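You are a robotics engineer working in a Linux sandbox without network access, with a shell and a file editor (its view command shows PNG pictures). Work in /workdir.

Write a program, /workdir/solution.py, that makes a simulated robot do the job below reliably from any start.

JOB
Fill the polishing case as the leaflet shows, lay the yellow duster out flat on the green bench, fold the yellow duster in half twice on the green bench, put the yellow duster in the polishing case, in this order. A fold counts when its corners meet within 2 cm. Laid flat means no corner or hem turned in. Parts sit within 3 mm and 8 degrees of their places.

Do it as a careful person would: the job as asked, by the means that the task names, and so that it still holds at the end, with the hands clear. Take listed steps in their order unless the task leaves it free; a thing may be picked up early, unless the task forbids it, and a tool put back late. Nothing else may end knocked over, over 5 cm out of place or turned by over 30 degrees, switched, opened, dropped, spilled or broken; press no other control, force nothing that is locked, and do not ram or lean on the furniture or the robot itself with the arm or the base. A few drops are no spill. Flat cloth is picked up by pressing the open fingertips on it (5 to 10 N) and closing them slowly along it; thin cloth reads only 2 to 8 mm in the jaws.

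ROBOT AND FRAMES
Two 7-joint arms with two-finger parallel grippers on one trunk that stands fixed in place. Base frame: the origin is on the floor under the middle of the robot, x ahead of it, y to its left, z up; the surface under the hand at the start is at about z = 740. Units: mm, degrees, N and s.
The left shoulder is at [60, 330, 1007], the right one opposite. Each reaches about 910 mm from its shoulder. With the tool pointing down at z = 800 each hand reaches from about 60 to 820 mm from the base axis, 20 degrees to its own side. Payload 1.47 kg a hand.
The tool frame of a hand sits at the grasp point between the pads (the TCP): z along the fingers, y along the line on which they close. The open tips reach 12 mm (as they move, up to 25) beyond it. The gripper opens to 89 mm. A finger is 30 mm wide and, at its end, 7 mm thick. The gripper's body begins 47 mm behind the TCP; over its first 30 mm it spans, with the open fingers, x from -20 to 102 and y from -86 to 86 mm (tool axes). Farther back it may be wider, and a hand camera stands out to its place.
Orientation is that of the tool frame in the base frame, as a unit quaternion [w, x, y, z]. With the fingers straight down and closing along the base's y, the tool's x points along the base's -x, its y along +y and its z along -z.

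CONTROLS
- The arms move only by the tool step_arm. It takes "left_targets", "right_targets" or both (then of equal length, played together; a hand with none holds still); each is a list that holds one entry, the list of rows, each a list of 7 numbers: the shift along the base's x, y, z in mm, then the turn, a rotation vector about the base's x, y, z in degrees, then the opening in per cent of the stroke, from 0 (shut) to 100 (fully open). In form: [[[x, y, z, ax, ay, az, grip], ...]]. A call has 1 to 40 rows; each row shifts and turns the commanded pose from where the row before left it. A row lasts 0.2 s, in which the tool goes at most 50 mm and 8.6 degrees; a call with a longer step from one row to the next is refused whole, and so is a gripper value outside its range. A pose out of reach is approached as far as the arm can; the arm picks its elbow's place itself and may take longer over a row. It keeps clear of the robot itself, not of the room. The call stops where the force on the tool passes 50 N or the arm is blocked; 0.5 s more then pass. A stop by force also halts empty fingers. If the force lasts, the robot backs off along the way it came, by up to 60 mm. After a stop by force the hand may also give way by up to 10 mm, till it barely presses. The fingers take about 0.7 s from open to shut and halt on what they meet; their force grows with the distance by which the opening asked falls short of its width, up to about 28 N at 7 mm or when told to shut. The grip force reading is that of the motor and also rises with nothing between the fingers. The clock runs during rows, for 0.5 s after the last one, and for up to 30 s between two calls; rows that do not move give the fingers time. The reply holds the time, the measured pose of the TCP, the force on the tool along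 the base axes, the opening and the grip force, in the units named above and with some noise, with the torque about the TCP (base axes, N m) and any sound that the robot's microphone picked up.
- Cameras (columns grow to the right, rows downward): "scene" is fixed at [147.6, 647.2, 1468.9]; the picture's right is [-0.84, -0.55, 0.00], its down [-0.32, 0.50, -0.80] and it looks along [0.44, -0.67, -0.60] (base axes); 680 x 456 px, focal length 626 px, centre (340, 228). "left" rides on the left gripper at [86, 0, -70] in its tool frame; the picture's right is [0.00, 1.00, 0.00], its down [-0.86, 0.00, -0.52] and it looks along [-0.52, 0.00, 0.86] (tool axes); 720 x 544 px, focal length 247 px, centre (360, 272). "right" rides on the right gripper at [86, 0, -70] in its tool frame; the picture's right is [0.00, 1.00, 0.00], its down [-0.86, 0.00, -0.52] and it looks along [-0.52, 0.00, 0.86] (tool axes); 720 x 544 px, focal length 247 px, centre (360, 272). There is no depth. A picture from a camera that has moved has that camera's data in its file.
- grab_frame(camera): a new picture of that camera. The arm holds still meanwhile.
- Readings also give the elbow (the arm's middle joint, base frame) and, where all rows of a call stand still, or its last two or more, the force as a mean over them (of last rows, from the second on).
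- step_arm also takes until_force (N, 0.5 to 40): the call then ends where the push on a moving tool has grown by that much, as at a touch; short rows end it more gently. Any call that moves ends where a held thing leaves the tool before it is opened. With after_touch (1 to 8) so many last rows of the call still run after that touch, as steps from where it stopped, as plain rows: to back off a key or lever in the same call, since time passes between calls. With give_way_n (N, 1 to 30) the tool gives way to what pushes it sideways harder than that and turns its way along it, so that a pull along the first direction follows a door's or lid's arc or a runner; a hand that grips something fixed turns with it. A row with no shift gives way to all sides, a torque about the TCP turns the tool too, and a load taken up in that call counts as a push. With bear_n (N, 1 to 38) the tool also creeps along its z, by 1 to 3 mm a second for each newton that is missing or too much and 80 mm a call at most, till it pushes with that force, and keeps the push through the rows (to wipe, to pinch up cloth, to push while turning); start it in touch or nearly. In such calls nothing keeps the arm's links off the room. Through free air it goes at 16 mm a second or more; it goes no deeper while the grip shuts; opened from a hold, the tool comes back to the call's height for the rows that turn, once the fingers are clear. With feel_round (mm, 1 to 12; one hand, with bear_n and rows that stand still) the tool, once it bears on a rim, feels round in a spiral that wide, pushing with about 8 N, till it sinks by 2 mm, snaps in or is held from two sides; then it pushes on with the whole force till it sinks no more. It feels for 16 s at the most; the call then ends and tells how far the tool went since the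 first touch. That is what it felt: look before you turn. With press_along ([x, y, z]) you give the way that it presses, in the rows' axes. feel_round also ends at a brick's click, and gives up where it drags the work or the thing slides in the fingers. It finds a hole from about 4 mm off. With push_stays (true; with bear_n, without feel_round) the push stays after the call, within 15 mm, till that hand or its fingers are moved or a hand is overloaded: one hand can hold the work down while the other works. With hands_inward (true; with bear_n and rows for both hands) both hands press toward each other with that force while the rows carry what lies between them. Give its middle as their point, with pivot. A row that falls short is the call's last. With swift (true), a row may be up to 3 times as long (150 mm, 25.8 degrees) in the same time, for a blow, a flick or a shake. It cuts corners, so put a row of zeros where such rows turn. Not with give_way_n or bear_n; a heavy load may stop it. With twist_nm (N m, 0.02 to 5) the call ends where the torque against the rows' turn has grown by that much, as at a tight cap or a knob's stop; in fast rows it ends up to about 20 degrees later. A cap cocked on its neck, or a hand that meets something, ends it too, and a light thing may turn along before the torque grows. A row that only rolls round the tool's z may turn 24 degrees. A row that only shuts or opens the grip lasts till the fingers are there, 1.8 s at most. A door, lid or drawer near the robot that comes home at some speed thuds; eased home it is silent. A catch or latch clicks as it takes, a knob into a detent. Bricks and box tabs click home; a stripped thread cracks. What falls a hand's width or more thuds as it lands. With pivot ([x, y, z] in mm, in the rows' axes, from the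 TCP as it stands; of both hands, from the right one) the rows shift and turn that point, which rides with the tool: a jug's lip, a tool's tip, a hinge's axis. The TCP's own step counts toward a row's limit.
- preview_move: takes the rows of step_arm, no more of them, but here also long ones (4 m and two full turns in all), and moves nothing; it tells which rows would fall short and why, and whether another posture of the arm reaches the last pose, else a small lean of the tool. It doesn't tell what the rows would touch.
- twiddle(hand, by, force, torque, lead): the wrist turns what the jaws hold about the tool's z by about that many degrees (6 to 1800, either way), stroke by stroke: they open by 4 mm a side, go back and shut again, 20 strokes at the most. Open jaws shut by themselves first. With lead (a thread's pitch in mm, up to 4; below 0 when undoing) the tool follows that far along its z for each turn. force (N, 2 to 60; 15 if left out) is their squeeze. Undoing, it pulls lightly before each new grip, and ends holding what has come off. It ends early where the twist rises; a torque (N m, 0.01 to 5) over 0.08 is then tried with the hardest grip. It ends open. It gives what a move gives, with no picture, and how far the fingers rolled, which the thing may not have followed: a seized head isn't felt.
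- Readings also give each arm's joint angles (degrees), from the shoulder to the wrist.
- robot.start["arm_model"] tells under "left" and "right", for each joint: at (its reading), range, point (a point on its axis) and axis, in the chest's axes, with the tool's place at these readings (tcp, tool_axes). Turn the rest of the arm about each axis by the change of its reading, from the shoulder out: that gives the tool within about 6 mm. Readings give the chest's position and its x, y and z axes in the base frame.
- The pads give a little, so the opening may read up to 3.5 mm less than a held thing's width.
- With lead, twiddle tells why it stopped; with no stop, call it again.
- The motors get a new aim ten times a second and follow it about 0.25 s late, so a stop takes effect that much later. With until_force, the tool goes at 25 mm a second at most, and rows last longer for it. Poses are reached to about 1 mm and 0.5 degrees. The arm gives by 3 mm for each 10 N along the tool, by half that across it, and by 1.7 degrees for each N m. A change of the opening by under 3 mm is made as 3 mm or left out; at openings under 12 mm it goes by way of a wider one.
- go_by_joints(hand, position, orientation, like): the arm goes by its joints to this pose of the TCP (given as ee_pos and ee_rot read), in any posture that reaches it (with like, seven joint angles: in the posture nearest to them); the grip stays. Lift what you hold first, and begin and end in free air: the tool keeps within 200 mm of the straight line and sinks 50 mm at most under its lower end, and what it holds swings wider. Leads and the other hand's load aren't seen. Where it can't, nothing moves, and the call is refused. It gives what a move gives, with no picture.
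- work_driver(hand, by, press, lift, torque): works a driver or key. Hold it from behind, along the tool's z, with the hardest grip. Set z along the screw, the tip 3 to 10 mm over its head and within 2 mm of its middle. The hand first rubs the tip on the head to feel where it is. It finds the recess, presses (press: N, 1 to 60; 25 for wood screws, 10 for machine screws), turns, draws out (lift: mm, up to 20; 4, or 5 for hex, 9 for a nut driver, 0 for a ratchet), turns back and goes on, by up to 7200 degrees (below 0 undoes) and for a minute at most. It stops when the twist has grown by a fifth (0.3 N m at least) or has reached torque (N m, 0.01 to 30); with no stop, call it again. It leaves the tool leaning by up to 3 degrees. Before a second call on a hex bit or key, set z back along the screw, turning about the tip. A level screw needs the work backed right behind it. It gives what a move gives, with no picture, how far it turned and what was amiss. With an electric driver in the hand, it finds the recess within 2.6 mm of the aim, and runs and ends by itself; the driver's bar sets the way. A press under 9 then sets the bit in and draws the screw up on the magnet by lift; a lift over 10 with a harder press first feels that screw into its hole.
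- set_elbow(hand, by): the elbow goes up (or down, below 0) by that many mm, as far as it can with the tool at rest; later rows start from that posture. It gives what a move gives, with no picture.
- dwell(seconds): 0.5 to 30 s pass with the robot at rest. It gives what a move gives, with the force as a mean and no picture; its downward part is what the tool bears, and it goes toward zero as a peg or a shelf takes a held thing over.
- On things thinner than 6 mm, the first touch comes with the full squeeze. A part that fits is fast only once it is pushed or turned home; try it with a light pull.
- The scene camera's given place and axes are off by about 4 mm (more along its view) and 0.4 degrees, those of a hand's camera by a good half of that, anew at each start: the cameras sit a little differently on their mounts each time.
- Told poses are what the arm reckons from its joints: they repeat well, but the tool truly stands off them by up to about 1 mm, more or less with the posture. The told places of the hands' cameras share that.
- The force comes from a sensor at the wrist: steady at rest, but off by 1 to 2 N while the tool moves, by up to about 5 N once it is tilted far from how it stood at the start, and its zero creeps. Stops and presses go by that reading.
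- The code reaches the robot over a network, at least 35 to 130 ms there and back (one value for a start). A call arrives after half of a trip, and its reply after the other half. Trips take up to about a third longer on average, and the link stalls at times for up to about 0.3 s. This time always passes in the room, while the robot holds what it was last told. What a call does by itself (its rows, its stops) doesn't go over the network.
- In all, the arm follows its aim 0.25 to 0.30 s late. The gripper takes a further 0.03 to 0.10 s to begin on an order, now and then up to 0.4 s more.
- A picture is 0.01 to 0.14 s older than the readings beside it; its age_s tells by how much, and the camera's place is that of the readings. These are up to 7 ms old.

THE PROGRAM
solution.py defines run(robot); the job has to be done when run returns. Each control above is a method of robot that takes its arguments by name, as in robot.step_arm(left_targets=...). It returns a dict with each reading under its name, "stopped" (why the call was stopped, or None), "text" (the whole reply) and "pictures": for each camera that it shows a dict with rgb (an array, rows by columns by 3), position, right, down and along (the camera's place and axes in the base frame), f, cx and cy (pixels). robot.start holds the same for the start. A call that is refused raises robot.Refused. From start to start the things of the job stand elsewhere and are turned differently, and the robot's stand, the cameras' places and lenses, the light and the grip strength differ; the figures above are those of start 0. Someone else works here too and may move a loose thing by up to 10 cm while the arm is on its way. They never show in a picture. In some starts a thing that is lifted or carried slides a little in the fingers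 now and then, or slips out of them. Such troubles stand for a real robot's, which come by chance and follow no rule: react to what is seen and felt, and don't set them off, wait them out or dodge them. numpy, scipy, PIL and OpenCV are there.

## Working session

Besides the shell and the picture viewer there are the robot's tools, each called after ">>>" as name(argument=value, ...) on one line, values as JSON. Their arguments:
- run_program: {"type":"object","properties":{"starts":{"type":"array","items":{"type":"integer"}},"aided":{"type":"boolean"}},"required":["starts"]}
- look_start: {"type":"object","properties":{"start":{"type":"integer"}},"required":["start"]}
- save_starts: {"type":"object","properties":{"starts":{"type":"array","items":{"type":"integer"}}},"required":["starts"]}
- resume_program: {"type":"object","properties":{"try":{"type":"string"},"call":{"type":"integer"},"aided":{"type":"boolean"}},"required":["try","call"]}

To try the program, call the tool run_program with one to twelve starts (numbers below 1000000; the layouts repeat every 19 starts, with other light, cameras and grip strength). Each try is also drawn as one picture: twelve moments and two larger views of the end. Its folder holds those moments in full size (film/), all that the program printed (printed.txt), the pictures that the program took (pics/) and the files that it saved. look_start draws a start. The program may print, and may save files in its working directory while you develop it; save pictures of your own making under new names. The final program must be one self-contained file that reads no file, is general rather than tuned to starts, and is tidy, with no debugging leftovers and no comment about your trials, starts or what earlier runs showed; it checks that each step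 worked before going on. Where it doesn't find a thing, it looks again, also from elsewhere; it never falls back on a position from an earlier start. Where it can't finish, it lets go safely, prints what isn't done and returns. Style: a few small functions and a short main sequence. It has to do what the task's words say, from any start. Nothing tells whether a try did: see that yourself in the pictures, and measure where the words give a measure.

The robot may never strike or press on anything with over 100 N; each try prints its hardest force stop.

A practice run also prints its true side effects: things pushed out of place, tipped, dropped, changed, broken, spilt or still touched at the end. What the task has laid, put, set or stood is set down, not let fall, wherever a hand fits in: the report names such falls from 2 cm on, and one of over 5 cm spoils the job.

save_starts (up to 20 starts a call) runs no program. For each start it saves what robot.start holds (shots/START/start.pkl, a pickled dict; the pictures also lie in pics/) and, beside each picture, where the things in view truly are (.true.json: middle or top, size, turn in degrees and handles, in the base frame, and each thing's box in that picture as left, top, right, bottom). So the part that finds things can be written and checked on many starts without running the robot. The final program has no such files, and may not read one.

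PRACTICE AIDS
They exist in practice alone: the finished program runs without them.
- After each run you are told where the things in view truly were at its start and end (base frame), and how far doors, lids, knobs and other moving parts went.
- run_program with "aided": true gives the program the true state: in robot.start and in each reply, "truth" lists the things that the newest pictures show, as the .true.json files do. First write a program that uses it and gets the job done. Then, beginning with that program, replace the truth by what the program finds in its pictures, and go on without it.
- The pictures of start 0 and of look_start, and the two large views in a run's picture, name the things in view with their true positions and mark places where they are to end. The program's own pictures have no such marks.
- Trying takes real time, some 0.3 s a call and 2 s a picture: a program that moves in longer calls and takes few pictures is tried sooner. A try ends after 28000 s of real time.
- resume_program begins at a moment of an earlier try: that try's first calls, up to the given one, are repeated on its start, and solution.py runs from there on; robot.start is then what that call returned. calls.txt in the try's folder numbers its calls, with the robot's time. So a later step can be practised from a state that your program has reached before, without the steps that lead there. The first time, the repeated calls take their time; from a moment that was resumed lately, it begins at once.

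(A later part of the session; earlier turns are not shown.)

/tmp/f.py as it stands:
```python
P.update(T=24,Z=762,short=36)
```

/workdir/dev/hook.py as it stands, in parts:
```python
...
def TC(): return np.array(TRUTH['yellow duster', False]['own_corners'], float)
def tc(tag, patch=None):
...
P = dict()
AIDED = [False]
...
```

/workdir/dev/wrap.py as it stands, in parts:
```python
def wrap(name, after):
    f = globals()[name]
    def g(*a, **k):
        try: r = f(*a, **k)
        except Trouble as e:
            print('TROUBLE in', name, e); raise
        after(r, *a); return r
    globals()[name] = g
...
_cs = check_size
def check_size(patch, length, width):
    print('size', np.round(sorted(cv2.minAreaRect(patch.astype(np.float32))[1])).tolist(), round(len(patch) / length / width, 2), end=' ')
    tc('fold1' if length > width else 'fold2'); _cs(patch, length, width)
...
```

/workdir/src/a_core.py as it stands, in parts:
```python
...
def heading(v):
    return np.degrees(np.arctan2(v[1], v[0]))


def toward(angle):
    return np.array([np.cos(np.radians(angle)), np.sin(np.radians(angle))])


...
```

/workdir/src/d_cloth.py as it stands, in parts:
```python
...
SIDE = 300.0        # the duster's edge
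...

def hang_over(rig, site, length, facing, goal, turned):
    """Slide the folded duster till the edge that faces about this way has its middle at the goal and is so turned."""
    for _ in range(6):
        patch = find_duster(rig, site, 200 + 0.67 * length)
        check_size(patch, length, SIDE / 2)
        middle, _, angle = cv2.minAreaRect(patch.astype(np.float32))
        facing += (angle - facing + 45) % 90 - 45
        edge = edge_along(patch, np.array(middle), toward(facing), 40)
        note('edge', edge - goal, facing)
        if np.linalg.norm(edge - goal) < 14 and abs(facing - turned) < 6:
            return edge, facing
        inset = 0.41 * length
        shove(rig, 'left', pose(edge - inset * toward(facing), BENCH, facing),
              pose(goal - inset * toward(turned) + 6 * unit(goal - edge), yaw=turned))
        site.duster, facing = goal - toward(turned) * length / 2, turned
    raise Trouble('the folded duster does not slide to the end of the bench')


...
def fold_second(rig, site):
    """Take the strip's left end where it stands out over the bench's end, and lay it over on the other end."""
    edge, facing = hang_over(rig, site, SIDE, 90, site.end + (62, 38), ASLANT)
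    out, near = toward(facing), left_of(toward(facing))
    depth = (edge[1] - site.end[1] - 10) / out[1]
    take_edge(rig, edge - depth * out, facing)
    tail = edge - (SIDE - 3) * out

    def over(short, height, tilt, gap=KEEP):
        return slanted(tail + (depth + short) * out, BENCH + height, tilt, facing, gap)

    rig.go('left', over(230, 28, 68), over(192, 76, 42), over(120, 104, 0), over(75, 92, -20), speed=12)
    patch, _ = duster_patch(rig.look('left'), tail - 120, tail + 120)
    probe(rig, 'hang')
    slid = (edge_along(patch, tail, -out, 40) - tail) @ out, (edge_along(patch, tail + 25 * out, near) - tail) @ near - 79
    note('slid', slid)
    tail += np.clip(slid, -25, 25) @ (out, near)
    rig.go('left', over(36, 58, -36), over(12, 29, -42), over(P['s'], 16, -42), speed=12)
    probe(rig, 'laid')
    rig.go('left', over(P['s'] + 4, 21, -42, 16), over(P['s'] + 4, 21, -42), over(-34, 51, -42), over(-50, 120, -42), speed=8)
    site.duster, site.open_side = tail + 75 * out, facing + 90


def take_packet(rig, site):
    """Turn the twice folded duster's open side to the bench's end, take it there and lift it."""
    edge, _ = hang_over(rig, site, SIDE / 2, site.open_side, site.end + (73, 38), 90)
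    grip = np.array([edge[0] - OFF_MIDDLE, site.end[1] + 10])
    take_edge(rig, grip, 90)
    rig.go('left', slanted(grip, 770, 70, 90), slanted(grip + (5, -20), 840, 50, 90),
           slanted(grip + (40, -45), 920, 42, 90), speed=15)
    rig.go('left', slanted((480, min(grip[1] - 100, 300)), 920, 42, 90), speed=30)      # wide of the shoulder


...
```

View /workdir/dev/a.png

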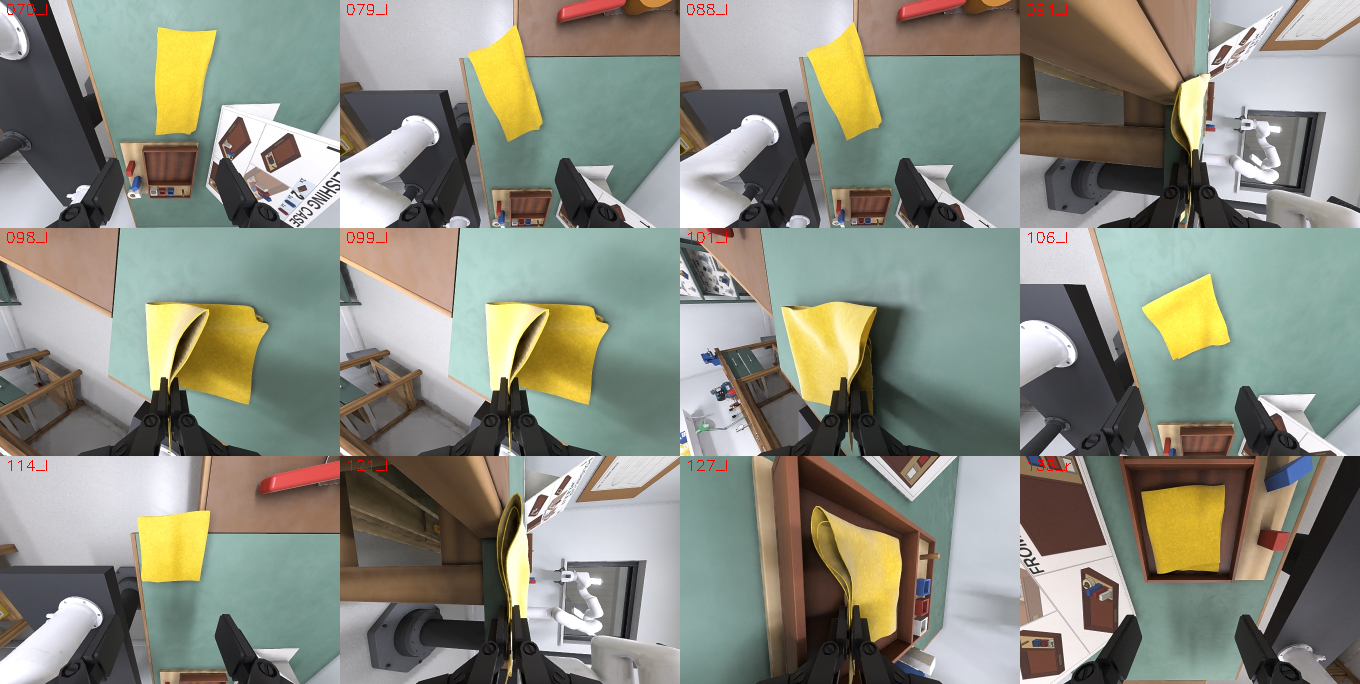

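```bash
cd /workdir; sed -n '/^def fold_first/,$p' dev/src_scoop/d_cloth.py; sed -n 1,12p dev/src_scoop/d_cloth.py; cat dev/src_scoop/e_main.py | sed -n '/^def attempt/,$p'
```

```text
def fold_first(rig, site):
    """Lift the flat duster by its middle line, turn it, and lay it down with the fold toward the case."""
    patch = measure_flat(rig, site, lay_flat(rig, site))
    corners = corners_of(patch)
    ends = (corners[2] + corners[3]) / 2, (corners[0] + corners[1]) / 2
    line = unit(ends[0] - ends[1])
    ends = edge_along(patch, ends[0], line) - 19 * line, edge_along(patch, ends[1], -line) + 19 * line
    middle, half = (ends[0] + ends[1]) / 2, np.linalg.norm(ends[0] - ends[1]) / 2

    def hands(xy, z, angle, gap=KEEP, tilt=0):
        return [pose(xy + side * half * toward(angle), z, angle + 180, 0, tilt * (side < 0), gap) for side in (1, -1)]

    start, angle = heading(line), 8.0
    across = -left_of(toward(angle))
    crease = site.strip + 75 * across
    hang = crease - 230 * across
    for hand, over in zip(HANDS, hands(middle, 940, start)):
        rig.unwind(hand, over)
    together(rig, hands(middle, 900, start, BITE))
    if not all(1 < gap < 3.6 for gap in pinch(rig, dict(zip(HANDS, hands(middle, BENCH, start, BITE))), 7)):
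        raise Trouble('the pinch did not raise one clean ridge')
    together(rig, *[hands(middle + (hang - middle) * k, 905, start + (angle - start) * k)
                    for k in np.linspace(0, 1, 6)], speed=20)
    together(rig, *[hands(crease - across * s, z, angle, tilt=tilt) for s, z, tilt in
                    ((230, 905, 0), (230, 892, 0), (120, 870, 0), (30, 800, -20), (0, 758, -25))], speed=30)
    together(rig, hands(crease, 758, angle, 40, -25), speed=15)
    together(rig, hands(crease + across * 15, 820, angle, tilt=-15), speed=30)
    together(rig, [pose(site.strip + (60, 130), 960, 270), pose(site.strip + (-100, -150), 960, 100)])


def layer_left_behind(view):
    """Whether cloth shows beyond the left hand's fingers, which have lifted the strip's end and moved on."""
    column = int(view.centre[0]) + 25
    return np.sum(yellow(view.rgb[150:330, column:column + 90]) > 0.06) > 100


def fold_second(rig, site, bite=56, short=43):
    """Take the strip's far end, both layers, and lay it over on the near end."""
    patch = find_duster(rig, site, site.strip, 300)
    check_size(patch, SIDE, SIDE / 2)
    corners = corners_of(patch)
    probe(rig, 'b0')
    way = unit(corners[3] - corners[2])
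    across = left_of(way)
    width = (edge_along(patch, corners[2] + way * 30, across) - corners[2]) @ across
    lanes = {'left': 25, 'right': width - 22}
    far = {h: edge_along(patch, corners[2] + across * lanes[h], -way, 15) for h in HANDS}
    near = {h: edge_along(patch, corners[3] + across * lanes[h], way) for h in HANDS}
    yaw = {'left': heading(across), 'right': heading(-across)}
    lean, ahead = {'left': 0, 'right': 10}, {'left': -1, 'right': 1}

    def hands(share, z, tilt, more=0.0, gap=KEEP, spread=5, aside=0):
        """Poses at that share of the way, `more` mm further on, pointing back by tilt."""
        return [pose(far[h] + (near[h] - far[h]) * share + way * more + across * aside, z,
                     yaw[h], lean[h] + spread, -tilt * ahead[h], gap) for h in HANDS]

    starts = dict(zip(HANDS, hands(0, BENCH, 0, bite / 2 - 3, bite, 0)))
    starts['left'][5] = -1.9
    for hand, p in starts.items():
        rig.unwind(hand, pose(p[:2] - toward(p[3]) * 100, 940, p[3]))
    rig.move({h: [pose(p[:2] - toward(p[3]) * 40, 860, *p[3:])] for h, p in starts.items()})
    slips = {h: ahead[h] * bite / 2 for h in HANDS}
    if pinch(rig, starts, 11, slips)[0] > 9:    # a short upper layer wedges the jaws: undo that and take more of it
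        rig.go('left', *closing(starts['left'], slips['left'])[-4::-1], bear_n=11)
        pinch(rig, {'left': starts['left'] + np.pad(6 * way, (0, 5))}, 11, slips)
    together(rig, hands(0, 790, 0, bite + 8), hands(0.32, 830, 0), speed=12)
    probe(rig, 'lift2')
    if not 1 < rig.gap('left') < 9 or rig.gap('right') < 1 or layer_left_behind(rig.look('left')):
        together(rig, hands(0, 775, 0, 45), hands(0, 750, 0, 25), hands(0, 750, 0, 25, 40), hands(0, 790, 0, 0), speed=10)
        together(rig, hands(0, 790, 0, 80, 0), hands(0, 745, 0, 80), hands(0, 745, 0, -10), hands(0, 860, 0), speed=12)
        raise Trouble('the hands do not hold both layers')
    together(rig, hands(0.5, 843, 5), hands(0.68, 820, 12), hands(0.76, 796, 17), speed=12)
    seen = {h: duster_patch(rig.look(h), near[h] - 70, near[h] + 70)[0] for h in HANDS}     # the lower half may have slid
    sideways = (edge_along(seen['left'], near['left'] - way * 15, -across) - near['left']) @ across + lanes['left']
    for hand in HANDS:
        onward = (edge_along(seen[hand], near[hand], way) - near[hand]) @ way
        note('near', hand, onward, sideways)
        near[hand] += way * np.clip(onward, -20, 20) + across * np.clip(sideways, -12, 12)
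    together(rig, hands(1, 761, 22, -short), speed=12)
    probe(rig, 'b')
    together(rig, hands(1, 761, 22, -short, 40), hands(1, 808, 8, 30 - short), speed=8)
    together(rig, hands(1, 825, 0, -30, 0), speed=30)
    probe(rig, 'let2')
    together(rig, hands(1, 780, 0, -56, aside=-8), hands(1, 744, 0, -12, aside=-8), speed=8)    # pat the corners down
    rig.rise(HANDS, 860)
    rig.go('right', pose(near['right'] + across * 100, 900, yaw['right']))


def bench_corner(rig, site):
    """The near left corner of the green top."""
    corner = np.array([site.front, site.corner[1] + 500])
    for _ in range(5):
        view = rig.look_from('left', corner + (70, -30), 950, 270)
        points = grid(corner - (40, 200), corner + (100, 55), BENCH)
        green = view.sample(tint(view, 'green'), points) > 0.4
        guess, corner = corner, np.array([points[green.mean(1) > 0.2, 0, 0].min(initial=corner[0] + 100),
                                          points[0, green.mean(0) > 0.4, 1].max(initial=corner[1] - 200)])
        if np.linalg.norm(corner - guess) < 25:
            return corner
    raise Trouble('the end of the bench is not to be seen')


def shove(rig, hand, start, goal):
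    """Press the open fingertips on the folded duster and slide all its layers from one pose to another."""
    rig.go(hand, pose(start, start[2] + 80, start[3], gap=70), pose(start, start[2] + 4))
    rig.press([hand], 5)
    rig.go(hand, pose(goal, yaw=goal[3]), speed=20, bear_n=5)
    rig.rise([hand], 860)


def hang_over(rig, site, goal):
    """Slide the folded duster till the middle of its open left edge is at the goal. Returns where that is."""
    guess = site.strip - (70, 0)
    for _ in range(5):
        patch = find_duster(rig, site, guess, 300)
        check_size(patch, SIDE / 2, SIDE / 2)
        corners = corners_of(patch)
        out = unit(corners[2] + corners[3] - corners[0] - corners[1])
        edge = edge_along(patch, corners.mean(0), out, 40)
        note('edge', edge - goal, heading(out))
        if np.linalg.norm(edge - goal) < 9 and abs(heading(out) - 90) < 6:
            return edge
        shove(rig, 'left', pose(edge - 62 * out, BENCH, heading(-out)), pose(goal - (0, 62), yaw=270))
        guess = goal - (0, 75)
    raise Trouble('the folded duster does not slide to the end of the bench')


def slanted(xy, z, tilt, gap=KEEP, yaw=180):
    """A pose that points to the right and down, with the hand's body swung toward the robot."""
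    return pose(xy, z, yaw, -24, tilt, gap)


def take_packet(rig, site):
    """Let the folded duster stand out over the bench's end, take all its layers by their faces and lift it."""
    corner = bench_corner(rig, site)
    edge = hang_over(rig, site, corner + (73, 38))
    grip = np.array([edge[0] - OFF_MIDDLE, corner[1] + 10])
    rig.unwind('left', slanted(grip + (-35, 80), 860, 50))
    rig.go('left', slanted(grip + (-22, 50), BENCH + 5, 82, 60), stay(), speed=30)
    if rig.go('left', slanted(grip, BENCH - 2, 82), until_force=8):
        raise Trouble('there is no room beside the bench')
    rig.go('left', *[stay(gap) for gap in (45, 30, 15, 0, 0)])
    probe(rig, 'shut')
    if not 2 < rig.gap('left') < 8:
        rig.go('left', stay(60), stay(), slanted(grip + (-22, 50), BENCH + 5, 82))
        raise Trouble('the fingers did not get the folded duster')
    rig.go('left', slanted(grip, 770, 70), slanted(grip + (5, -20), 840, 50), slanted(grip + (40, -45), 920, 42), speed=15)
    rig.go('left', slanted((480, min(grip[1] - 100, 300)), 920, 42), speed=30)      # wide of the shoulder


def put_in_case(rig, case):
    """Trail the hanging packet out over the compartment's floor, and draw the fingers off it."""
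    def over(left, height, gap=KEEP):
        return slanted(case.at(5 - OFF_MIDDLE, -48 - left), FLOOR + height, 42, gap, case.pose[3])

    rig.go('left', over(-40, 185), speed=30)
    rig.go('left', over(-54, 155), over(-46, 122), over(-16, 88), over(15, 52), over(35, 28), over(45, 16), speed=12)
    probe(rig, 'laid')
    rig.go('left', over(41, 21, 16), over(41, 21), over(79, 51), over(95, 120), speed=8)
    park(rig, 'left')


def check_in_case(rig, case):
    """See that the duster lies within the compartment; if not, slide it toward the middle."""
    middle = case.at(0, -48)
    for _ in range(3):
        view = rig.look_from('right', case.at(0, -20), 950, 90)
        patch, _ = duster_patch(view, middle - 200, middle + 200, FLOOR + 4)
        if patch is None:
            break
        off = (patch.min(0) + patch.max(0)) / 2 - middle
        note('in case', patch.min(0) - middle, patch.max(0) - middle)
        if np.abs(patch - middle).max() < 98:
            return
        start = middle + np.clip(off, -35, 35) / 2
        shove(rig, 'right', pose(start, FLOOR, 90), pose(start - np.clip(off, -60, 60), yaw=90))
    raise Trouble('the duster does not lie within the case')

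# ---------------------------------------------------------------- the duster

SIDE = 300.0        # the duster's edge
BITE = 48.0         # length of cloth that a pinch gathers
OFF_MIDDLE = 22.0   # the folded duster is carried this far from an edge's middle, toward its corners


class Site:
    """Where the duster is laid out (its near right corner) and where its folded strip goes (the middle)."""

    def __init__(self, rig, case):
def attempt(step, rig, *things):
    """Do a step that checks itself, and begin it anew where it goes wrong."""
    for _ in range(3):
        try:
            return step(rig, *things)
        except Trouble as e:
            note('TROUBLE', e)
            let_go(rig)
            for hand in HANDS:
                park(rig, hand)
    return step(rig, *things)


def run(robot):
    rig = Rig(robot)
    steps = ['fill the case', 'lay the duster flat', 'fold it twice', 'put it in the case']
    try:
        for hand in HANDS:
            rig.unwind(hand, REST[hand])
        case = Case(rig)
        fill_case(rig, case)
        steps.pop(0)
        site = Site(rig, case)
        park(rig, 'right')
        lay_flat(rig, site)
        steps.pop(0)
        attempt(fold_first, rig, site)
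        attempt(fold_second, rig, site)
        steps.pop(0)
        case.measure(rig, rig.look_from('right', case.at(*PLACES['red']), OVER, 90))
        park(rig, 'right')
        attempt(take_packet, rig, site)
        put_in_case(rig, case)
        check_in_case(rig, case)
        park(rig, 'right')
    except (Trouble, robot.Refused) as trouble:
        let_go(rig)
        print(f'Not done: {", ".join(steps)} ({trouble})')
```

```bash
cd /workdir; cat src/a_core.py; cat dev/x_4.py dev/x_3.py dev/b.sh dev/p.sh dev/t.sh; cat dev/hook.py; cat runs/197_start62/printed.txt runs/197_start62/notes.txt
```

```text
"""Fill the polishing case, lay the duster flat, fold it twice and put it in the case.

Lengths are in mm and angles in degrees, in the base frame. A hand's pose is that of the point
between its shut fingertips. At yaw 0 the hand's camera is on the robot's side; lean tips the hand
toward its camera, tilt turns it so that one finger stands lower than the other.
"""
import itertools

import cv2
import numpy as np
from scipy import ndimage, optimize
from scipy.spatial.transform import Rotation

BENCH = 740.0       # height of the bench top
TIP = 24.0          # shut fingertips beyond the TCP
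OPEN = 88.8         # widest gap of the jaws
HANDS = ('left', 'right')
SHOULDER = {'left': np.array([60.0, 330.0]), 'right': np.array([60.0, -330.0])}
KEEP = np.nan       # in a pose: leave this value as it is


class Trouble(Exception):
    """A step did not come out as it should."""


# ---------------------------------------------------------------- geometry

def unit(v):
    return np.asarray(v, float) / np.linalg.norm(v)


def heading(v):
    return np.degrees(np.arctan2(v[1], v[0]))


def toward(angle):
    return np.array([np.cos(np.radians(angle)), np.sin(np.radians(angle))])


def left_of(v):
    return np.array([-v[1], v[0]])


def pose(xy=(KEEP, KEEP), z=KEEP, yaw=KEEP, lean=0.0, tilt=0.0, gap=KEEP):
    return np.array([xy[0], xy[1], z, yaw, lean, tilt, gap], float)


def stay(gap=KEEP):
    return pose(lean=KEEP, tilt=KEEP, gap=gap)


def attitude(p):
    return Rotation.from_euler('ZXY', [p[3], p[5], 180 - p[4]], degrees=True)


def pose_of(point, turn, gap=KEEP):
    yaw, tilt, lean = (turn * Rotation.from_euler('y', 180, degrees=True)).as_euler('ZXY', degrees=True)
    return pose(point, point[2], yaw, -lean, tilt, gap)


def place(points, p):
    """Points given in a pose's own axes (z down, y along the closing line), in the base frame."""
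    return p[:3] + attitude(p).apply(np.array(points, float))


def offset(p, shift=(0, 0, 0), spin=0.0, gap=KEEP):
    """The pose shifted along its own axes and spun round its own z."""
    return pose_of(place(shift, p), attitude(p) * Rotation.from_euler('z', spin, degrees=True), gap)


def carried(p, before, after):
    """Where p gets to when it is fixed to something that goes from one pose to another."""
    turn = attitude(after) * attitude(before).inv()
    return pose_of(after[:3] + turn.apply(p[:3] - before[:3]), turn * attitude(p))


def tcp(p):
    return place([0, 0, -TIP], p)


def wrist_yaw(hand, xy, yaw):
    """The same yaw, counted so that the wrist never rolls through its end stop."""
    stop = heading(xy - SHOULDER[hand])
    return stop + (yaw - stop) % 360


# ---------------------------------------------------------------- robot

class View:
    """A hand camera's picture with its geometry. The gripper's white body, at its foot, sets the colours right."""

    def __init__(self, picture, error=(0, 0, 0)):
        rgb = np.asarray(picture['rgb'], np.float32)
        white = np.median(rgb[-40:-4, 280:-280], axis=(0, 1))
        self.rgb = rgb * (white[1] / white)
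        self.axes = np.array([picture[k] for k in ('right', 'down', 'along')], float)
        self.origin = np.array(picture['position'], float) - error
        self.focal, self.centre = picture['f'], np.array([picture['cx'], picture['cy']]) - 0.5

    def pixels(self, points):
        local = (np.asarray(points, float) - self.origin) @ self.axes.T
        return local[..., :2] / np.maximum(local[..., 2:], 1) * self.focal + self.centre

    def on_level(self, pixels, z):
        """Where these pixels' rays meet the level z."""
        local = (np.asarray(pixels, float) - self.centre) / self.focal
        rays = local @ self.axes[:2] + self.axes[2]
        return self.origin[:2] + rays[..., :2] * (z - self.origin[2]) / np.minimum(rays[..., 2:], -1e-3)

    def sample(self, image, points, outside=0):
        """The image's values at a grid of points in space."""
        where = self.pixels(points).astype(np.float32)
        return cv2.remap(image, where[..., 0], where[..., 1], cv2.INTER_LINEAR, borderValue=[outside] * 3)


def grid(low, high, z, step=1.0):
    xs, ys = (np.arange(a, b, step) for a, b in zip(low, high))
    return np.stack(np.meshgrid(xs, ys, [z], indexing='ij'), -1)[:, :, 0]


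class Rig:
    """The two arms, driven by poses."""

    def __init__(self, robot):
        self.robot, self.state = robot, robot.start
        self.asked = {h: self.gap(h) for h in HANDS}
        self.camera_error = {h: np.zeros(3) for h in HANDS}      # in the tool's axes

    def gap(self, hand):
        return self.state[hand + '_finger_gap']

    def force(self, hand):
        return np.array(self.state[hand + '_force'])

    def at(self, hand):
        turn = Rotation.from_quat(np.roll(self.state[hand + '_ee_rot'], -1))
        p = pose_of(self.state[hand + '_ee_pos'] + turn.apply([0, 0, TIP]), turn, self.asked[hand])
        p[3] = wrist_yaw(hand, p[:2], p[3])
        return p

    def path(self, ways, speed):
        """For each hand the poses, row by row, through its waypoints; the hands keep in step."""
        path = {h: [self.at(h)] for h in ways}
        for goals in zip(*ways.values()):
            legs = {}
            for hand, goal in zip(ways, goals):
                start = path[hand][-1]
                goal = np.where(np.isnan(goal), start, goal)
                goal[3] = wrist_yaw(hand, goal[:2], goal[3])
                legs[hand] = start, goal
            count = int(max(max(np.linalg.norm(b[:3] - a[:3]) / speed, np.linalg.norm(b[3:6] - a[3:6]) / 7.5)
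                            for a, b in legs.values())) + 1
            for hand, (a, b) in legs.items():
                path[hand] += [np.append(a[:6] + (b - a)[:6] * (k + 1) / count, b[6]) for k in range(count)]
        return path

    def play(self, path, **options):
        rows = {h: [[*(tcp(b) - tcp(a)), *(attitude(b) * attitude(a).inv()).as_rotvec(degrees=True),
                     np.clip(100 * b[6] / OPEN, 0, 100)] for a, b in zip(p, p[1:])] for h, p in path.items()}
        for first in range(0, max(map(len, rows.values())), 40):
            part = {h + '_targets': [np.array(r[first:first + 40]).tolist()] for h, r in rows.items()}
            self.state = self.robot.step_arm(**part, **options)
            if self.state['stopped']:
                break
        self.asked.update({h: p[-1][6] for h, p in path.items()})
        return self.state['stopped']

    def move(self, ways, speed=40.0, **options):
        """Move the hands through their waypoints, at most `speed` mm a row. Returns why it stopped.

        A slow move goes on once more after a stop by a force that does not last.
        """
        path = self.path(ways, speed)
        stopped = self.play(path, **options)
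        if stopped and 'force' in stopped and speed <= 30 and not options:
            done = np.argmin(sum(np.linalg.norm((p[:-1] - self.at(h))[:, :6], axis=1) for h, p in path.items()))
            stopped = self.play(self.path({h: p[done + 1:] for h, p in path.items()}, speed))
        missed = [h for h, p in path.items() if np.linalg.norm(self.at(h)[:3] - p[-1][:3]) > 25]
        if missed and not options:
            raise Trouble(f'the {missed[0]} hand did not get there: {stopped or "out of reach"}')
        return stopped

    def go(self, hand, *way, **options):
        return self.move({hand: way}, **options)

    def press(self, hands, force):
        self.move({h: [stay()] * 3 for h in hands}, bear_n=force)

    def rise(self, hands, z):
        self.move({h: [pose(z=max(z, self.at(h)[2]), lean=KEEP, tilt=KEEP)] for h in hands})

    def unwind(self, hand, goal):
        """Go to a pose by the joints, into the plain elbow-up posture."""
        side = 1 if hand == 'right' else -1
        azimuth = heading(goal[:2] - SHOULDER[hand])
        like = [side * azimuth, 10, 0, 110, 0, 65, side * (180 - (goal[3] - azimuth) % 360)]
        self.state = self.robot.go_by_joints(hand=hand, position=tcp(goal).tolist(), like=np.array(like).tolist(),
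                                             orientation=np.roll(attitude(goal).as_quat(), 1).tolist())

    def look(self, hand):
        self.go(hand, stay(), stay(), stay())
        picture = self.robot.grab_frame(camera=hand)['pictures'][hand]
        return View(picture, attitude(self.at(hand)).apply(self.camera_error[hand]))

    def look_from(self, hand, xy, z, yaw):
        """A picture with the camera straight over xy and the fingertips at z."""
        self.rise([hand], z)
        self.go(hand, pose(xy + 86 * toward(yaw), KEEP, yaw), pose(z=z))
        return self.look(hand)

    def calibrate(self, hand, yaw, seen, seen_opposite, height_error=0.0):
        """Learn the camera's offset from one point's place as seen at this yaw and at the opposite one."""
        error = np.append((seen - seen_opposite) / 2, height_error)
        self.camera_error[hand] += attitude(pose(yaw=yaw)).inv().apply(error)

    def look_down(self, hand, xy, height, yaw):
        """A picture from that height over the bench, with xy in the part that the fingers leave free."""
        spot = xy + toward(yaw) * (86 - 0.22 * height)
        reach = spot - SHOULDER[hand]
        spot = SHOULDER[hand] + unit(reach) * min(np.linalg.norm(reach), 560)
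        self.go(hand, pose(spot, BENCH + height - 70 - TIP, yaw, gap=OPEN))
        return self.look(hand)


REST = {'left': pose((420, 400), 1000, 270, gap=OPEN), 'right': pose((360, -520), 1000, 90, gap=OPEN)}


def park(rig, hand):
    rig.rise([hand], 900)
    rig.go(hand, REST[hand])

def run(robot):
    rig = Rig(Spy(robot)); AIDED[0] = 'truth' in robot.start
    case = FakeCase(*LAY[START % 19]); site = FakeSite(case)
    site.end = np.array([case.pose[0] - 226, case.pose[1] + 723]); site.duster = site.corner + (185, 150)
    try:
        fold_second(rig, site)
        take_packet(rig, site)
        put_in_case(rig, case)
        check_in_case(rig, case)
    except (Trouble, robot.Refused) as e: report(rig, e)
def run(robot):
    rig = Rig(Spy(robot)); AIDED[0] = 'truth' in robot.start
    case = FakeCase(*LAY[START % 19]); site = FakeSite(case)
    try:
        for hand in HANDS: rig.unwind(hand, REST[hand])
        attempt(fold_first, rig, site)
        site.end = bench_corner(rig, site)
        fold_second(rig, site)
        take_packet(rig, site)
        put_in_case(rig, case)
        check_in_case(rig, case)
    except (Trouble, robot.Refused) as e: report(rig, e)
#!/bin/bash
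cd /workdir; cat src/a_core.py src/b_see.py src/c_case.py src/d_cloth.py src/e_main.py dev/hook.py dev/wrap.py dev/fake.py $@ > solution.py; python3 -m py_compile solution.py && ls -d runs/* | tail -1
#!/bin/bash
cd /workdir; echo "P.update($2)" > dev/x_P.py; dev/b.sh $1 dev/x_P.py
#!/bin/bash
# tidy build
cd /workdir; cat src/a_core.py src/b_see.py src/c_case.py src/d_cloth.py src/e_main.py | sed -E '/^\s*(note|probe|delta)\(/d; s/except Trouble as e:/except Trouble:/' > solution.py; python3 -m py_compile solution.py && ls -d runs/* | tail -1

import os, re
TRUTH = {}
NAMES = {'blue': 'blue compound bar', 'red': 'red compound bar', 'white': 'white compound bar', 'wheel': 'hard buffing wheel'}
def fmt(a):
    if isinstance(a, np.ndarray): return str([round(float(v), 1) for v in a.ravel() if not np.isnan(v)])
    if isinstance(a, tuple): return ' '.join(map(fmt, a))
    if isinstance(a, (float, np.floating)): return '%.2f' % a
    return str(a)
QUIET = ()
def note(*a):
    line = ' '.join(map(fmt, a))
    open('notes.txt', 'a').write(line + '\n')
    if a[0] in LOUD: print(line)
LOUD = ('felt', 'touched', 'force stop', 'TROUBLE')
class Spy:
    def __init__(s, r): s.r = r
    def __getattr__(s, k): return getattr(s.r, k)
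    n = 0
    def step_arm(s, **kw):
        rep = s.r.step_arm(**kw)
        import inspect as I
        names = [f.function for f in I.stack(0)[2:7] if f.function not in ('move', 'go', 'play', 'together', 'press', 'rise')]
        open('joints.txt', 'a').write('%.0f %s %s\n' % (rep['time_s'], names[0], ' | '.join('%s g%.1f %s' % (np.round(rep[h + '_ee_pos']).astype(int).tolist(), rep[h + '_finger_gap'], np.round(rep[h + '_joint angles']).astype(int).tolist()) for h in HANDS).replace(',', '') + ' ' + str(rep['stopped'] or '')))
        return rep
    def grab_frame(s, **kw):
        rep = s.r.grab_frame(**kw)
        for t in rep.get('truth', []): TRUTH[t['name'], 'top' in t] = t
        return rep
def truth(name):
    t = TRUTH.get((NAMES[name], False))
    return np.full(3, np.nan) if t is None else np.array([*t['centre'][:2], t['foot_top_z'][1]])
def TC(): return np.array(TRUTH['yellow duster', False]['own_corners'], float)
def tc(tag, patch=None):
    if ('yellow duster', False) not in TRUTH: return
    c = TC(); sp = max(np.linalg.norm(a - b) for a in c for b in c)
    if tag == 'flat': s = 'seen-true %s area %.2f' % ((corners_of(patch) - c[:, :2]).round().astype(int).tolist(), len(patch) / 9e4)
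    elif tag.startswith('fold1'):
        e = unit((c[2] + c[3] - c[0] - c[1])[:2]); f = lambda v: (round(v[:2] @ e), round(v[:2] @ left_of(e)))
        s = 'B-T %s %s %.0f' % (f(c[1] - c[0]), f(c[2] - c[3]), np.linalg.norm(c[3] - c[0]))
    else: s = 'spread %.0f %s' % (sp, str((c[[1, 3, 2]] - c[0]).round().astype(int).tolist()).replace(' ', ''))
    print(tag, s)
RUN, START = map(int, re.search(r'(\d+)_start(\d+)', os.getcwd()).groups())
def report(rig, e):
    note('TROUBLE', e); print('TROUBLE', e, [rig.at(h).round().astype(int).tolist() for h in HANDS], [l[60:] for l in rig.state['text'].split('\n') if 'reach' in l])
P = dict()
AIDED = [False]
def probe(rig, tag):
    if not AIDED[0]: return
    rig.robot.grab_frame(camera='left'); c = TC(); g = '%.1f %.1f' % (rig.gap('left'), rig.gap('right'))
    if tag == 'hang1': print(tag, g, 'B-T z near %.0f far %.0f' % (c[1, 2] - c[0, 2], c[2, 2] - c[3, 2]))
    elif tag == 'lift2': print(tag, g, str((c[2:] - rig.at('left')[:3]).round().astype(int).tolist()).replace(' ', ''), end='; ')
    elif tag == 'shut': print(tag, g[:4], end='; ')
    elif tag == 'laid': print(tag, str((c[[1, 3, 2]] - c[0]).round().astype(int).tolist()).replace(' ', ''), end='; ')
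    elif tag == 'pinch': print(tag, g, end='; ')
    elif tag == 'half': pass
    elif tag == 'hang': print(tag, g, str((c[2:] - rig.at('left')[:3]).round().astype(int).tolist()).replace(' ', ''), end='; ')
    elif tag == 'b0': LAST[0] = c
    elif tag == 'b': print('b', str((c - LAST[0])[:2, :2].round().astype(int).tolist()).replace(' ', ''), end='; ')
    elif tag == 'let2': print(str((c[[1, 3, 2]] - c[0]).round().astype(int).tolist()).replace(' ', ''), end='; ')
LAST = [None]
def delta(rig, tag):
    if not AIDED[0]: return
    rig.robot.grab_frame(camera='right'); c = TC(); d = np.vstack([c[[0, 3, 2]] - c[1], c[1]])[:, :2]
    if tag: print(tag, '%.1f %.1f' % (rig.gap('left'), rig.gap('right')), '|'.join('%d,%d' % tuple(v) for v in (d - LAST[0]).round()), end='; ')
    LAST[0] = d
def joints(rig, tag):
    note('joints', tag, *[np.array(rig.state[h + '_joint angles']).round() for h in HANDS])
def held_error(rig, part, gripped):
    t = TRUTH.get((NAMES[part.name], False))
    return t and (np.array(t['centre']) - place((0, 0, part.size[2] / 2), carried(part.pose, gripped, rig.at('right'))), t['tilt'])
size [155.0, 317.0] 1.0 fold1 B-T (11, -10) (11, -3) 302
size [152.0, 315.0] 0.96 fold1 B-T (9, -10) (7, -3) 302
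size [152.0, 314.0] 0.95 fold1 B-T (10, -10) (0, -2) 303
shut 2.4 ; hang 2.0 88.8 [[-54,-33,29],[-54,-40,17]]; laid [[6,13,-1],[8,14,24],[11,14,36]]; size [162.0, 163.0] 1.05 fold2 spread 16 [[6,13,-1],[11,8,1],[15,5,2]]
size [161.0, 164.0] 1.05 fold2 spread 30 [[13,-16,-1],[4,-1,21],[0,-3,23]]
shut 4.4 ; laid [[22,-10,-12],[7,-8,-3],[6,-10,-4]]; case spread 25 [[16,-5,0],[1,-23,2],[1,-24,5]]
edge [199.2, -263.7] 86.28
edge [12.4, -7.3] 110.94
edge [9.7, -5.8] 111.08
slid 1.24 -7.50
edge [15.2, -251.4] 203.96
edge [4.5, 0.0] 90.00
in case [-71.0, -76.0] [88.0, 92.0]
```

```bash
cd /workdir; cat dev/wrap.py dev/fake.py dev/x_full.py; grep -n "" runs/197_start62/calls.txt | sed -n '48,120p' | cut -c1-150
```

```text
def wrap(name, after):
    f = globals()[name]
    def g(*a, **k):
        try: r = f(*a, **k)
        except Trouble as e:
            print('TROUBLE in', name, e); raise
        after(r, *a); return r
    globals()[name] = g
wrap('take', lambda r, *a: None); wrap('insert', lambda r, *a: None); wrap('set_down', lambda r, *a: print('set down', end='; '))
wrap('slide', lambda r, *a: print('s', end=''))
wrap('measure_flat', lambda r, *a: len(r) > 6e4 and tc('flat', r))
_cs = check_size
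def check_size(patch, length, width):
    print('size', np.round(sorted(cv2.minAreaRect(patch.astype(np.float32))[1])).tolist(), round(len(patch) / length / width, 2), end=' ')
    tc('fold1' if length > width else 'fold2'); _cs(patch, length, width)
_ci = check_in_case
def check_in_case(rig, case):
    try: _ci(rig, case)
    finally: tc('case')
class FakeCase(Case):
    def __init__(s, x, y): s.pose = pose((x, y), RIM, 180); s.front = x - 229
class FakeSite:
    def __init__(s, case):
        s.front, s.free_from = case.front, case.pose[1] + 165
        x = np.clip(case.front + 40, 285, 375)
        s.corner = np.array([x, max(s.free_from + 30, -60)]); s.duster = s.corner + (330, 350); s.strip = np.array([max(x + 160, 475), max(s.free_from + 65, -25) + 75])
LAY = {0:(534,-265),2:(534,-265),8:(534,-265),10:(534,-265),1:(584,-365),3:(484,-215),6:(484,-215),14:(484,-215),17:(484,-215),4:(584,-215),5:(484,-165),18:(484,-165),7:(584,-315),9:(584,-265),13:(584,-265),11:(534,-315),15:(534,-315),12:(534,-165),16:(434,-265)}
_run = run
def run(robot):
    AIDED[0] = 'truth' in robot.start
    _run(Spy(robot))
48:48 111.4 s step_arm
49:49 113.0 s step_arm
50:50 114.2 s step_arm
51:51 114.2 s grab_frame
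52:52 120.4 s step_arm
53:53 121.6 s step_arm
54:54 125.4 s step_arm
55:55 126.8 s step_arm
56:56 131.6 s step_arm
57:57 132.8 s step_arm
58:58 132.9 s grab_frame
59:59 138.4 s step_arm
60:60 139.6 s step_arm
61:61 140.4 s step_arm
62:62 142.0 s step_arm
63:63 146.8 s step_arm
64:64 148.0 s step_arm
65:65 148.0 s grab_frame
66:66 151.4 s go_by_joints
67:67 153.2 s step_arm
68:68 156.0 s step_arm
69:69 158.4 s step_arm
70:70 158.4 s grab_frame
71:71 163.1 s step_arm
72:72 164.2 s step_arm
73:73 164.3 s grab_frame
74:74 164.4 s grab_frame
75:75 167.2 s step_arm
76:76 167.2 s grab_frame
77:77 171.4 s step_arm
78:78 174.3 s step_arm
79:79 175.5 s step_arm
80:80 175.5 s grab_frame
81:81 178.5 s step_arm
82:82 179.7 s step_arm
83:83 183.5 s step_arm
84:84 184.9 s step_arm
85:85 190.5 s step_arm
86:86 191.7 s step_arm
87:87 191.7 s grab_frame
88:88 194.6 s go_by_joints
89:89 196.4 s step_arm
90:90 199.2 s step_arm
91:91 210.8 s step_arm
92:92 210.8 s grab_frame
93:93 214.2 s step_arm
94:94 216.8 s step_arm
95:95 220.6 s step_arm
96:96 225.0 s step_arm
97:97 225.0 s grab_frame
98:98 229.4 s step_arm
99:99 230.2 s step_arm
100:100 233.7 s step_arm
101:101 234.5 s step_arm
102:102 238.1 s step_arm
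103:103 239.2 s step_arm
104:104 239.3 s grab_frame
```

```bash
cd /workdir; python3 - <<'E'
s=open('dev/wrap.py').read()
old=s[s.index("def check_size"):s.index("_ci = ")]
new='''def check_size(patch, length, width):
    m, size, a = cv2.minAreaRect(patch.astype(np.float32))
    if length > width or not AIDED[0]:
        print('size', np.round(sorted(size)).astype(int).tolist(), end=' '); tc('fold1')
    else:
        c = TC(); f = heading(c[:, :2].mean(0) - m) - 135; f += (a - f + 45) % 90 - 45
        d = (c[[1, 3, 2]] - c[0]); d = np.c_[d[:, :2] @ toward(f), d[:, :2] @ toward(f + 90), d[:, 2]]
        print('own@%d spread %.0f' % (f % 360, max(np.linalg.norm(a - b) for a in c for b in c)), str(d.round().astype(int).tolist()).replace(' ', ''))
    _cs(patch, length, width)
'''
open('dev/wrap.py','w').write(s.replace(old,new))
s=open('src/d_cloth.py').read()
s=s.replace("@ near - 79","@ near - P['lat']")
s=s.replace('''    edge, _ = hang_over(rig, site, SIDE / 2, site.open_side, site.end + (73, 38), 90)
''','''    if P['mode'] == 1:
        hang_over(rig, site, SIDE / 2, site.open_side, site.duster + (0, 75), 90, P['inset'])
        site.open_side = 90
    edge, _ = hang_over(rig, site, SIDE / 2, site.open_side, site.end + (73, 38), 90)
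''')
s=s.replace("def hang_over(rig, site, length, facing, goal, turned):","def hang_over(rig, site, length, facing, goal, turned, share=0.41):").replace("inset = 0.41 * length","inset = share * length")
open('src/d_cloth.py','w').write(s)
E
dev/p.sh dev/x_4.py "s=7,lat=73,mode=1,inset=0.5"
```

```text
runs/197_start62
```

>>> resume_program(try="191_start54", call=49, aided=true)

```text
start 54: the program ran to its end; ended at 252 s after 66 calls; force stops 0; side effects: none; picture: runs/198_start54/film.png
truly, at the start (base frame, mm): white compound bar middle [254.0, -163.0, 783.0], turned -33.0 degrees; red compound bar middle [274.0, -208.0, 783.0], turned -90.0 degrees; blue compound bar middle [259.0, -423.0, 783.0], turned -118.0 degrees; hard buffing wheel middle [269.0, -290.0, 762.0], turned 18.0 degrees; yellow duster middle [614.0, 292.0, 753.0], its own corners [[521.0, 194.0, 741.0], [732.0, 246.0, 741.0], [694.0, 398.0, 741.0], [498.0, 352.0, 741.0]], 40% lying open; green bench top [595.0, -192.0, 740.0], turned -90.0 degrees; polishing case top [434.0, -217.0, 758.0], turned -90.0 degrees; polishing case middle [434.0, -265.0, 779.0], turned -90.0 degrees; polishing board middle [392.0, -265.0, 746.0], turned -90.0 degrees; polishing leaflet middle [685.0, -280.0, 873.0], turned -97.0 degrees
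truly, at the end (base frame, mm): white compound bar middle [254.0, -163.0, 783.0], turned -33.0 degrees; red compound bar middle [274.0, -208.0, 783.0], turned -90.0 degrees; blue compound bar middle [259.0, -423.0, 783.0], turned -118.0 degrees; hard buffing wheel middle [269.0, -290.0, 762.0], turned 18.0 degrees; yellow duster middle [434.0, -208.0, 761.0], its own corners [[356.0, -134.0, 759.0], [368.0, -137.0, 759.0], [364.0, -143.0, 762.0], [363.0, -142.0, 760.0]], 28% lying open; green bench top [595.0, -192.0, 740.0], turned -90.0 degrees; polishing case top [434.0, -217.0, 758.0], turned -90.0 degrees; polishing case middle [434.0, -265.0, 779.0], turned -90.0 degrees; polishing board middle [392.0, -265.0, 746.0], turned -90.0 degrees; polishing leaflet middle [685.0, -280.0, 873.0], turned -97.0 degrees; red tape gun middle [594.0, 579.0, 769.0], turned 10.0 degrees
size [159, 318] fold1 B-T (9, -8) (11, -4) 301
size [157, 310] fold1 B-T (9, -8) (1, -3) 302
shut 2.4 ; hang 2.0 88.4 [[-51,-29,34],[-52,-39,19]]; laid [[3,12,0],[-1,16,29],[4,16,42]]; own@111 spread 11 [[9,-7,0],[8,-2,2],[4,-5,2]]
own@11 spread 11 [[9,-7,-1],[9,-1,1],[10,0,2]]
own@1 spread 11 [[9,-7,-1],[9,-1,1],[10,0,2]]
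own@1 spread 11 [[9,-7,-1],[9,-1,1],[10,0,2]]
own@357 spread 12 [[10,-6,2],[9,1,3],[9,3,5]]
shut 3.2 ; laid [[11,-4,-6],[8,-8,6],[8,-10,9]]; case spread 12 [[12,-3,0],[7,-8,1],[8,-9,3]]
```

>>> resume_program(try="191_start77", call=48, aided=true)

```text
start 77: the program ran to its end; ended at 248 s after 59 calls; force stops 0; side effects: none; picture: runs/199_start77/film.png
truly, at the start (base frame, mm): white compound bar middle [390.0, -189.0, 771.0], turned -172.0 degrees; red compound bar middle [431.0, -245.0, 783.0], turned -28.0 degrees; blue compound bar middle [379.0, -531.0, 771.0], turned -52.0 degrees; hard buffing wheel middle [423.0, -460.0, 762.0], turned -90.0 degrees; yellow duster middle [714.0, 233.0, 753.0], its own corners [[601.0, 157.0, 741.0], [819.0, 162.0, 741.0], [814.0, 319.0, 741.0], [613.0, 317.0, 741.0]], 40% lying open; green bench top [745.0, -292.0, 740.0], turned -90.0 degrees; polishing case top [584.0, -317.0, 758.0], turned -90.0 degrees; polishing board middle [542.0, -365.0, 746.0], turned -90.0 degrees; polishing case middle [584.0, -365.0, 779.0], turned -90.0 degrees; polishing leaflet middle [878.0, -342.0, 873.0], turned -88.0 degrees
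truly, at the end (base frame, mm): white compound bar middle [390.0, -189.0, 771.0], turned -172.0 degrees; red compound bar middle [431.0, -245.0, 783.0], turned -28.0 degrees; blue compound bar middle [379.0, -531.0, 771.0], turned -52.0 degrees; hard buffing wheel middle [423.0, -460.0, 762.0], turned -90.0 degrees; yellow duster middle [590.0, -309.0, 762.0], its own corners [[514.0, -233.0, 759.0], [542.0, -256.0, 758.0], [523.0, -254.0, 768.0], [518.0, -250.0, 764.0]], 28% lying open; green bench top [745.0, -292.0, 740.0], turned -90.0 degrees; polishing case top [584.0, -317.0, 758.0], turned -90.0 degrees; polishing case middle [584.0, -365.0, 779.0], turned -90.0 degrees; polishing board middle [542.0, -365.0, 746.0], turned -90.0 degrees; polishing leaflet middle [878.0, -342.0, 873.0], turned -88.0 degrees; red tape gun middle [744.0, 479.0, 769.0], turned 10.0 degrees
size [155, 312] fold1 B-T (8, -6) (9, -4) 301
size [152, 304] fold1 B-T (10, -5) (6, -3) 303
shut 2.3 ; hang 2.3 88.9 [[-43,-30,26],[-38,-45,20]]; laid [[1,11,0],[13,21,28],[12,29,35]]; own@116 spread 23 [[9,-7,0],[4,-17,2],[8,-21,3]]
own@1 spread 20 [[8,-5,0],[5,-14,2],[9,-17,4]]
own@1 spread 20 [[8,-5,0],[5,-14,2],[9,-17,4]]
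own@3 spread 31 [[10,-12,-3],[7,-2,22],[12,-4,27]]
shut 5.5 ; laid [[30,-10,-21],[11,3,12],[15,-1,10]]; case spread 36 [[28,-23,-1],[4,-17,5],[9,-21,9]]
```

```bash
cd /workdir; mkdir -p dev/src_v3; cp src/* dev/src_v3/; for f in a_core b_see c_case; do diff src/$f.py dev/src_scoop/$f.py; done; cp dev/src_scoop/* src/; grep -n "P\[" src/*; dev/b.sh dev/x_full.py
```

```text
runs/199_start77
```

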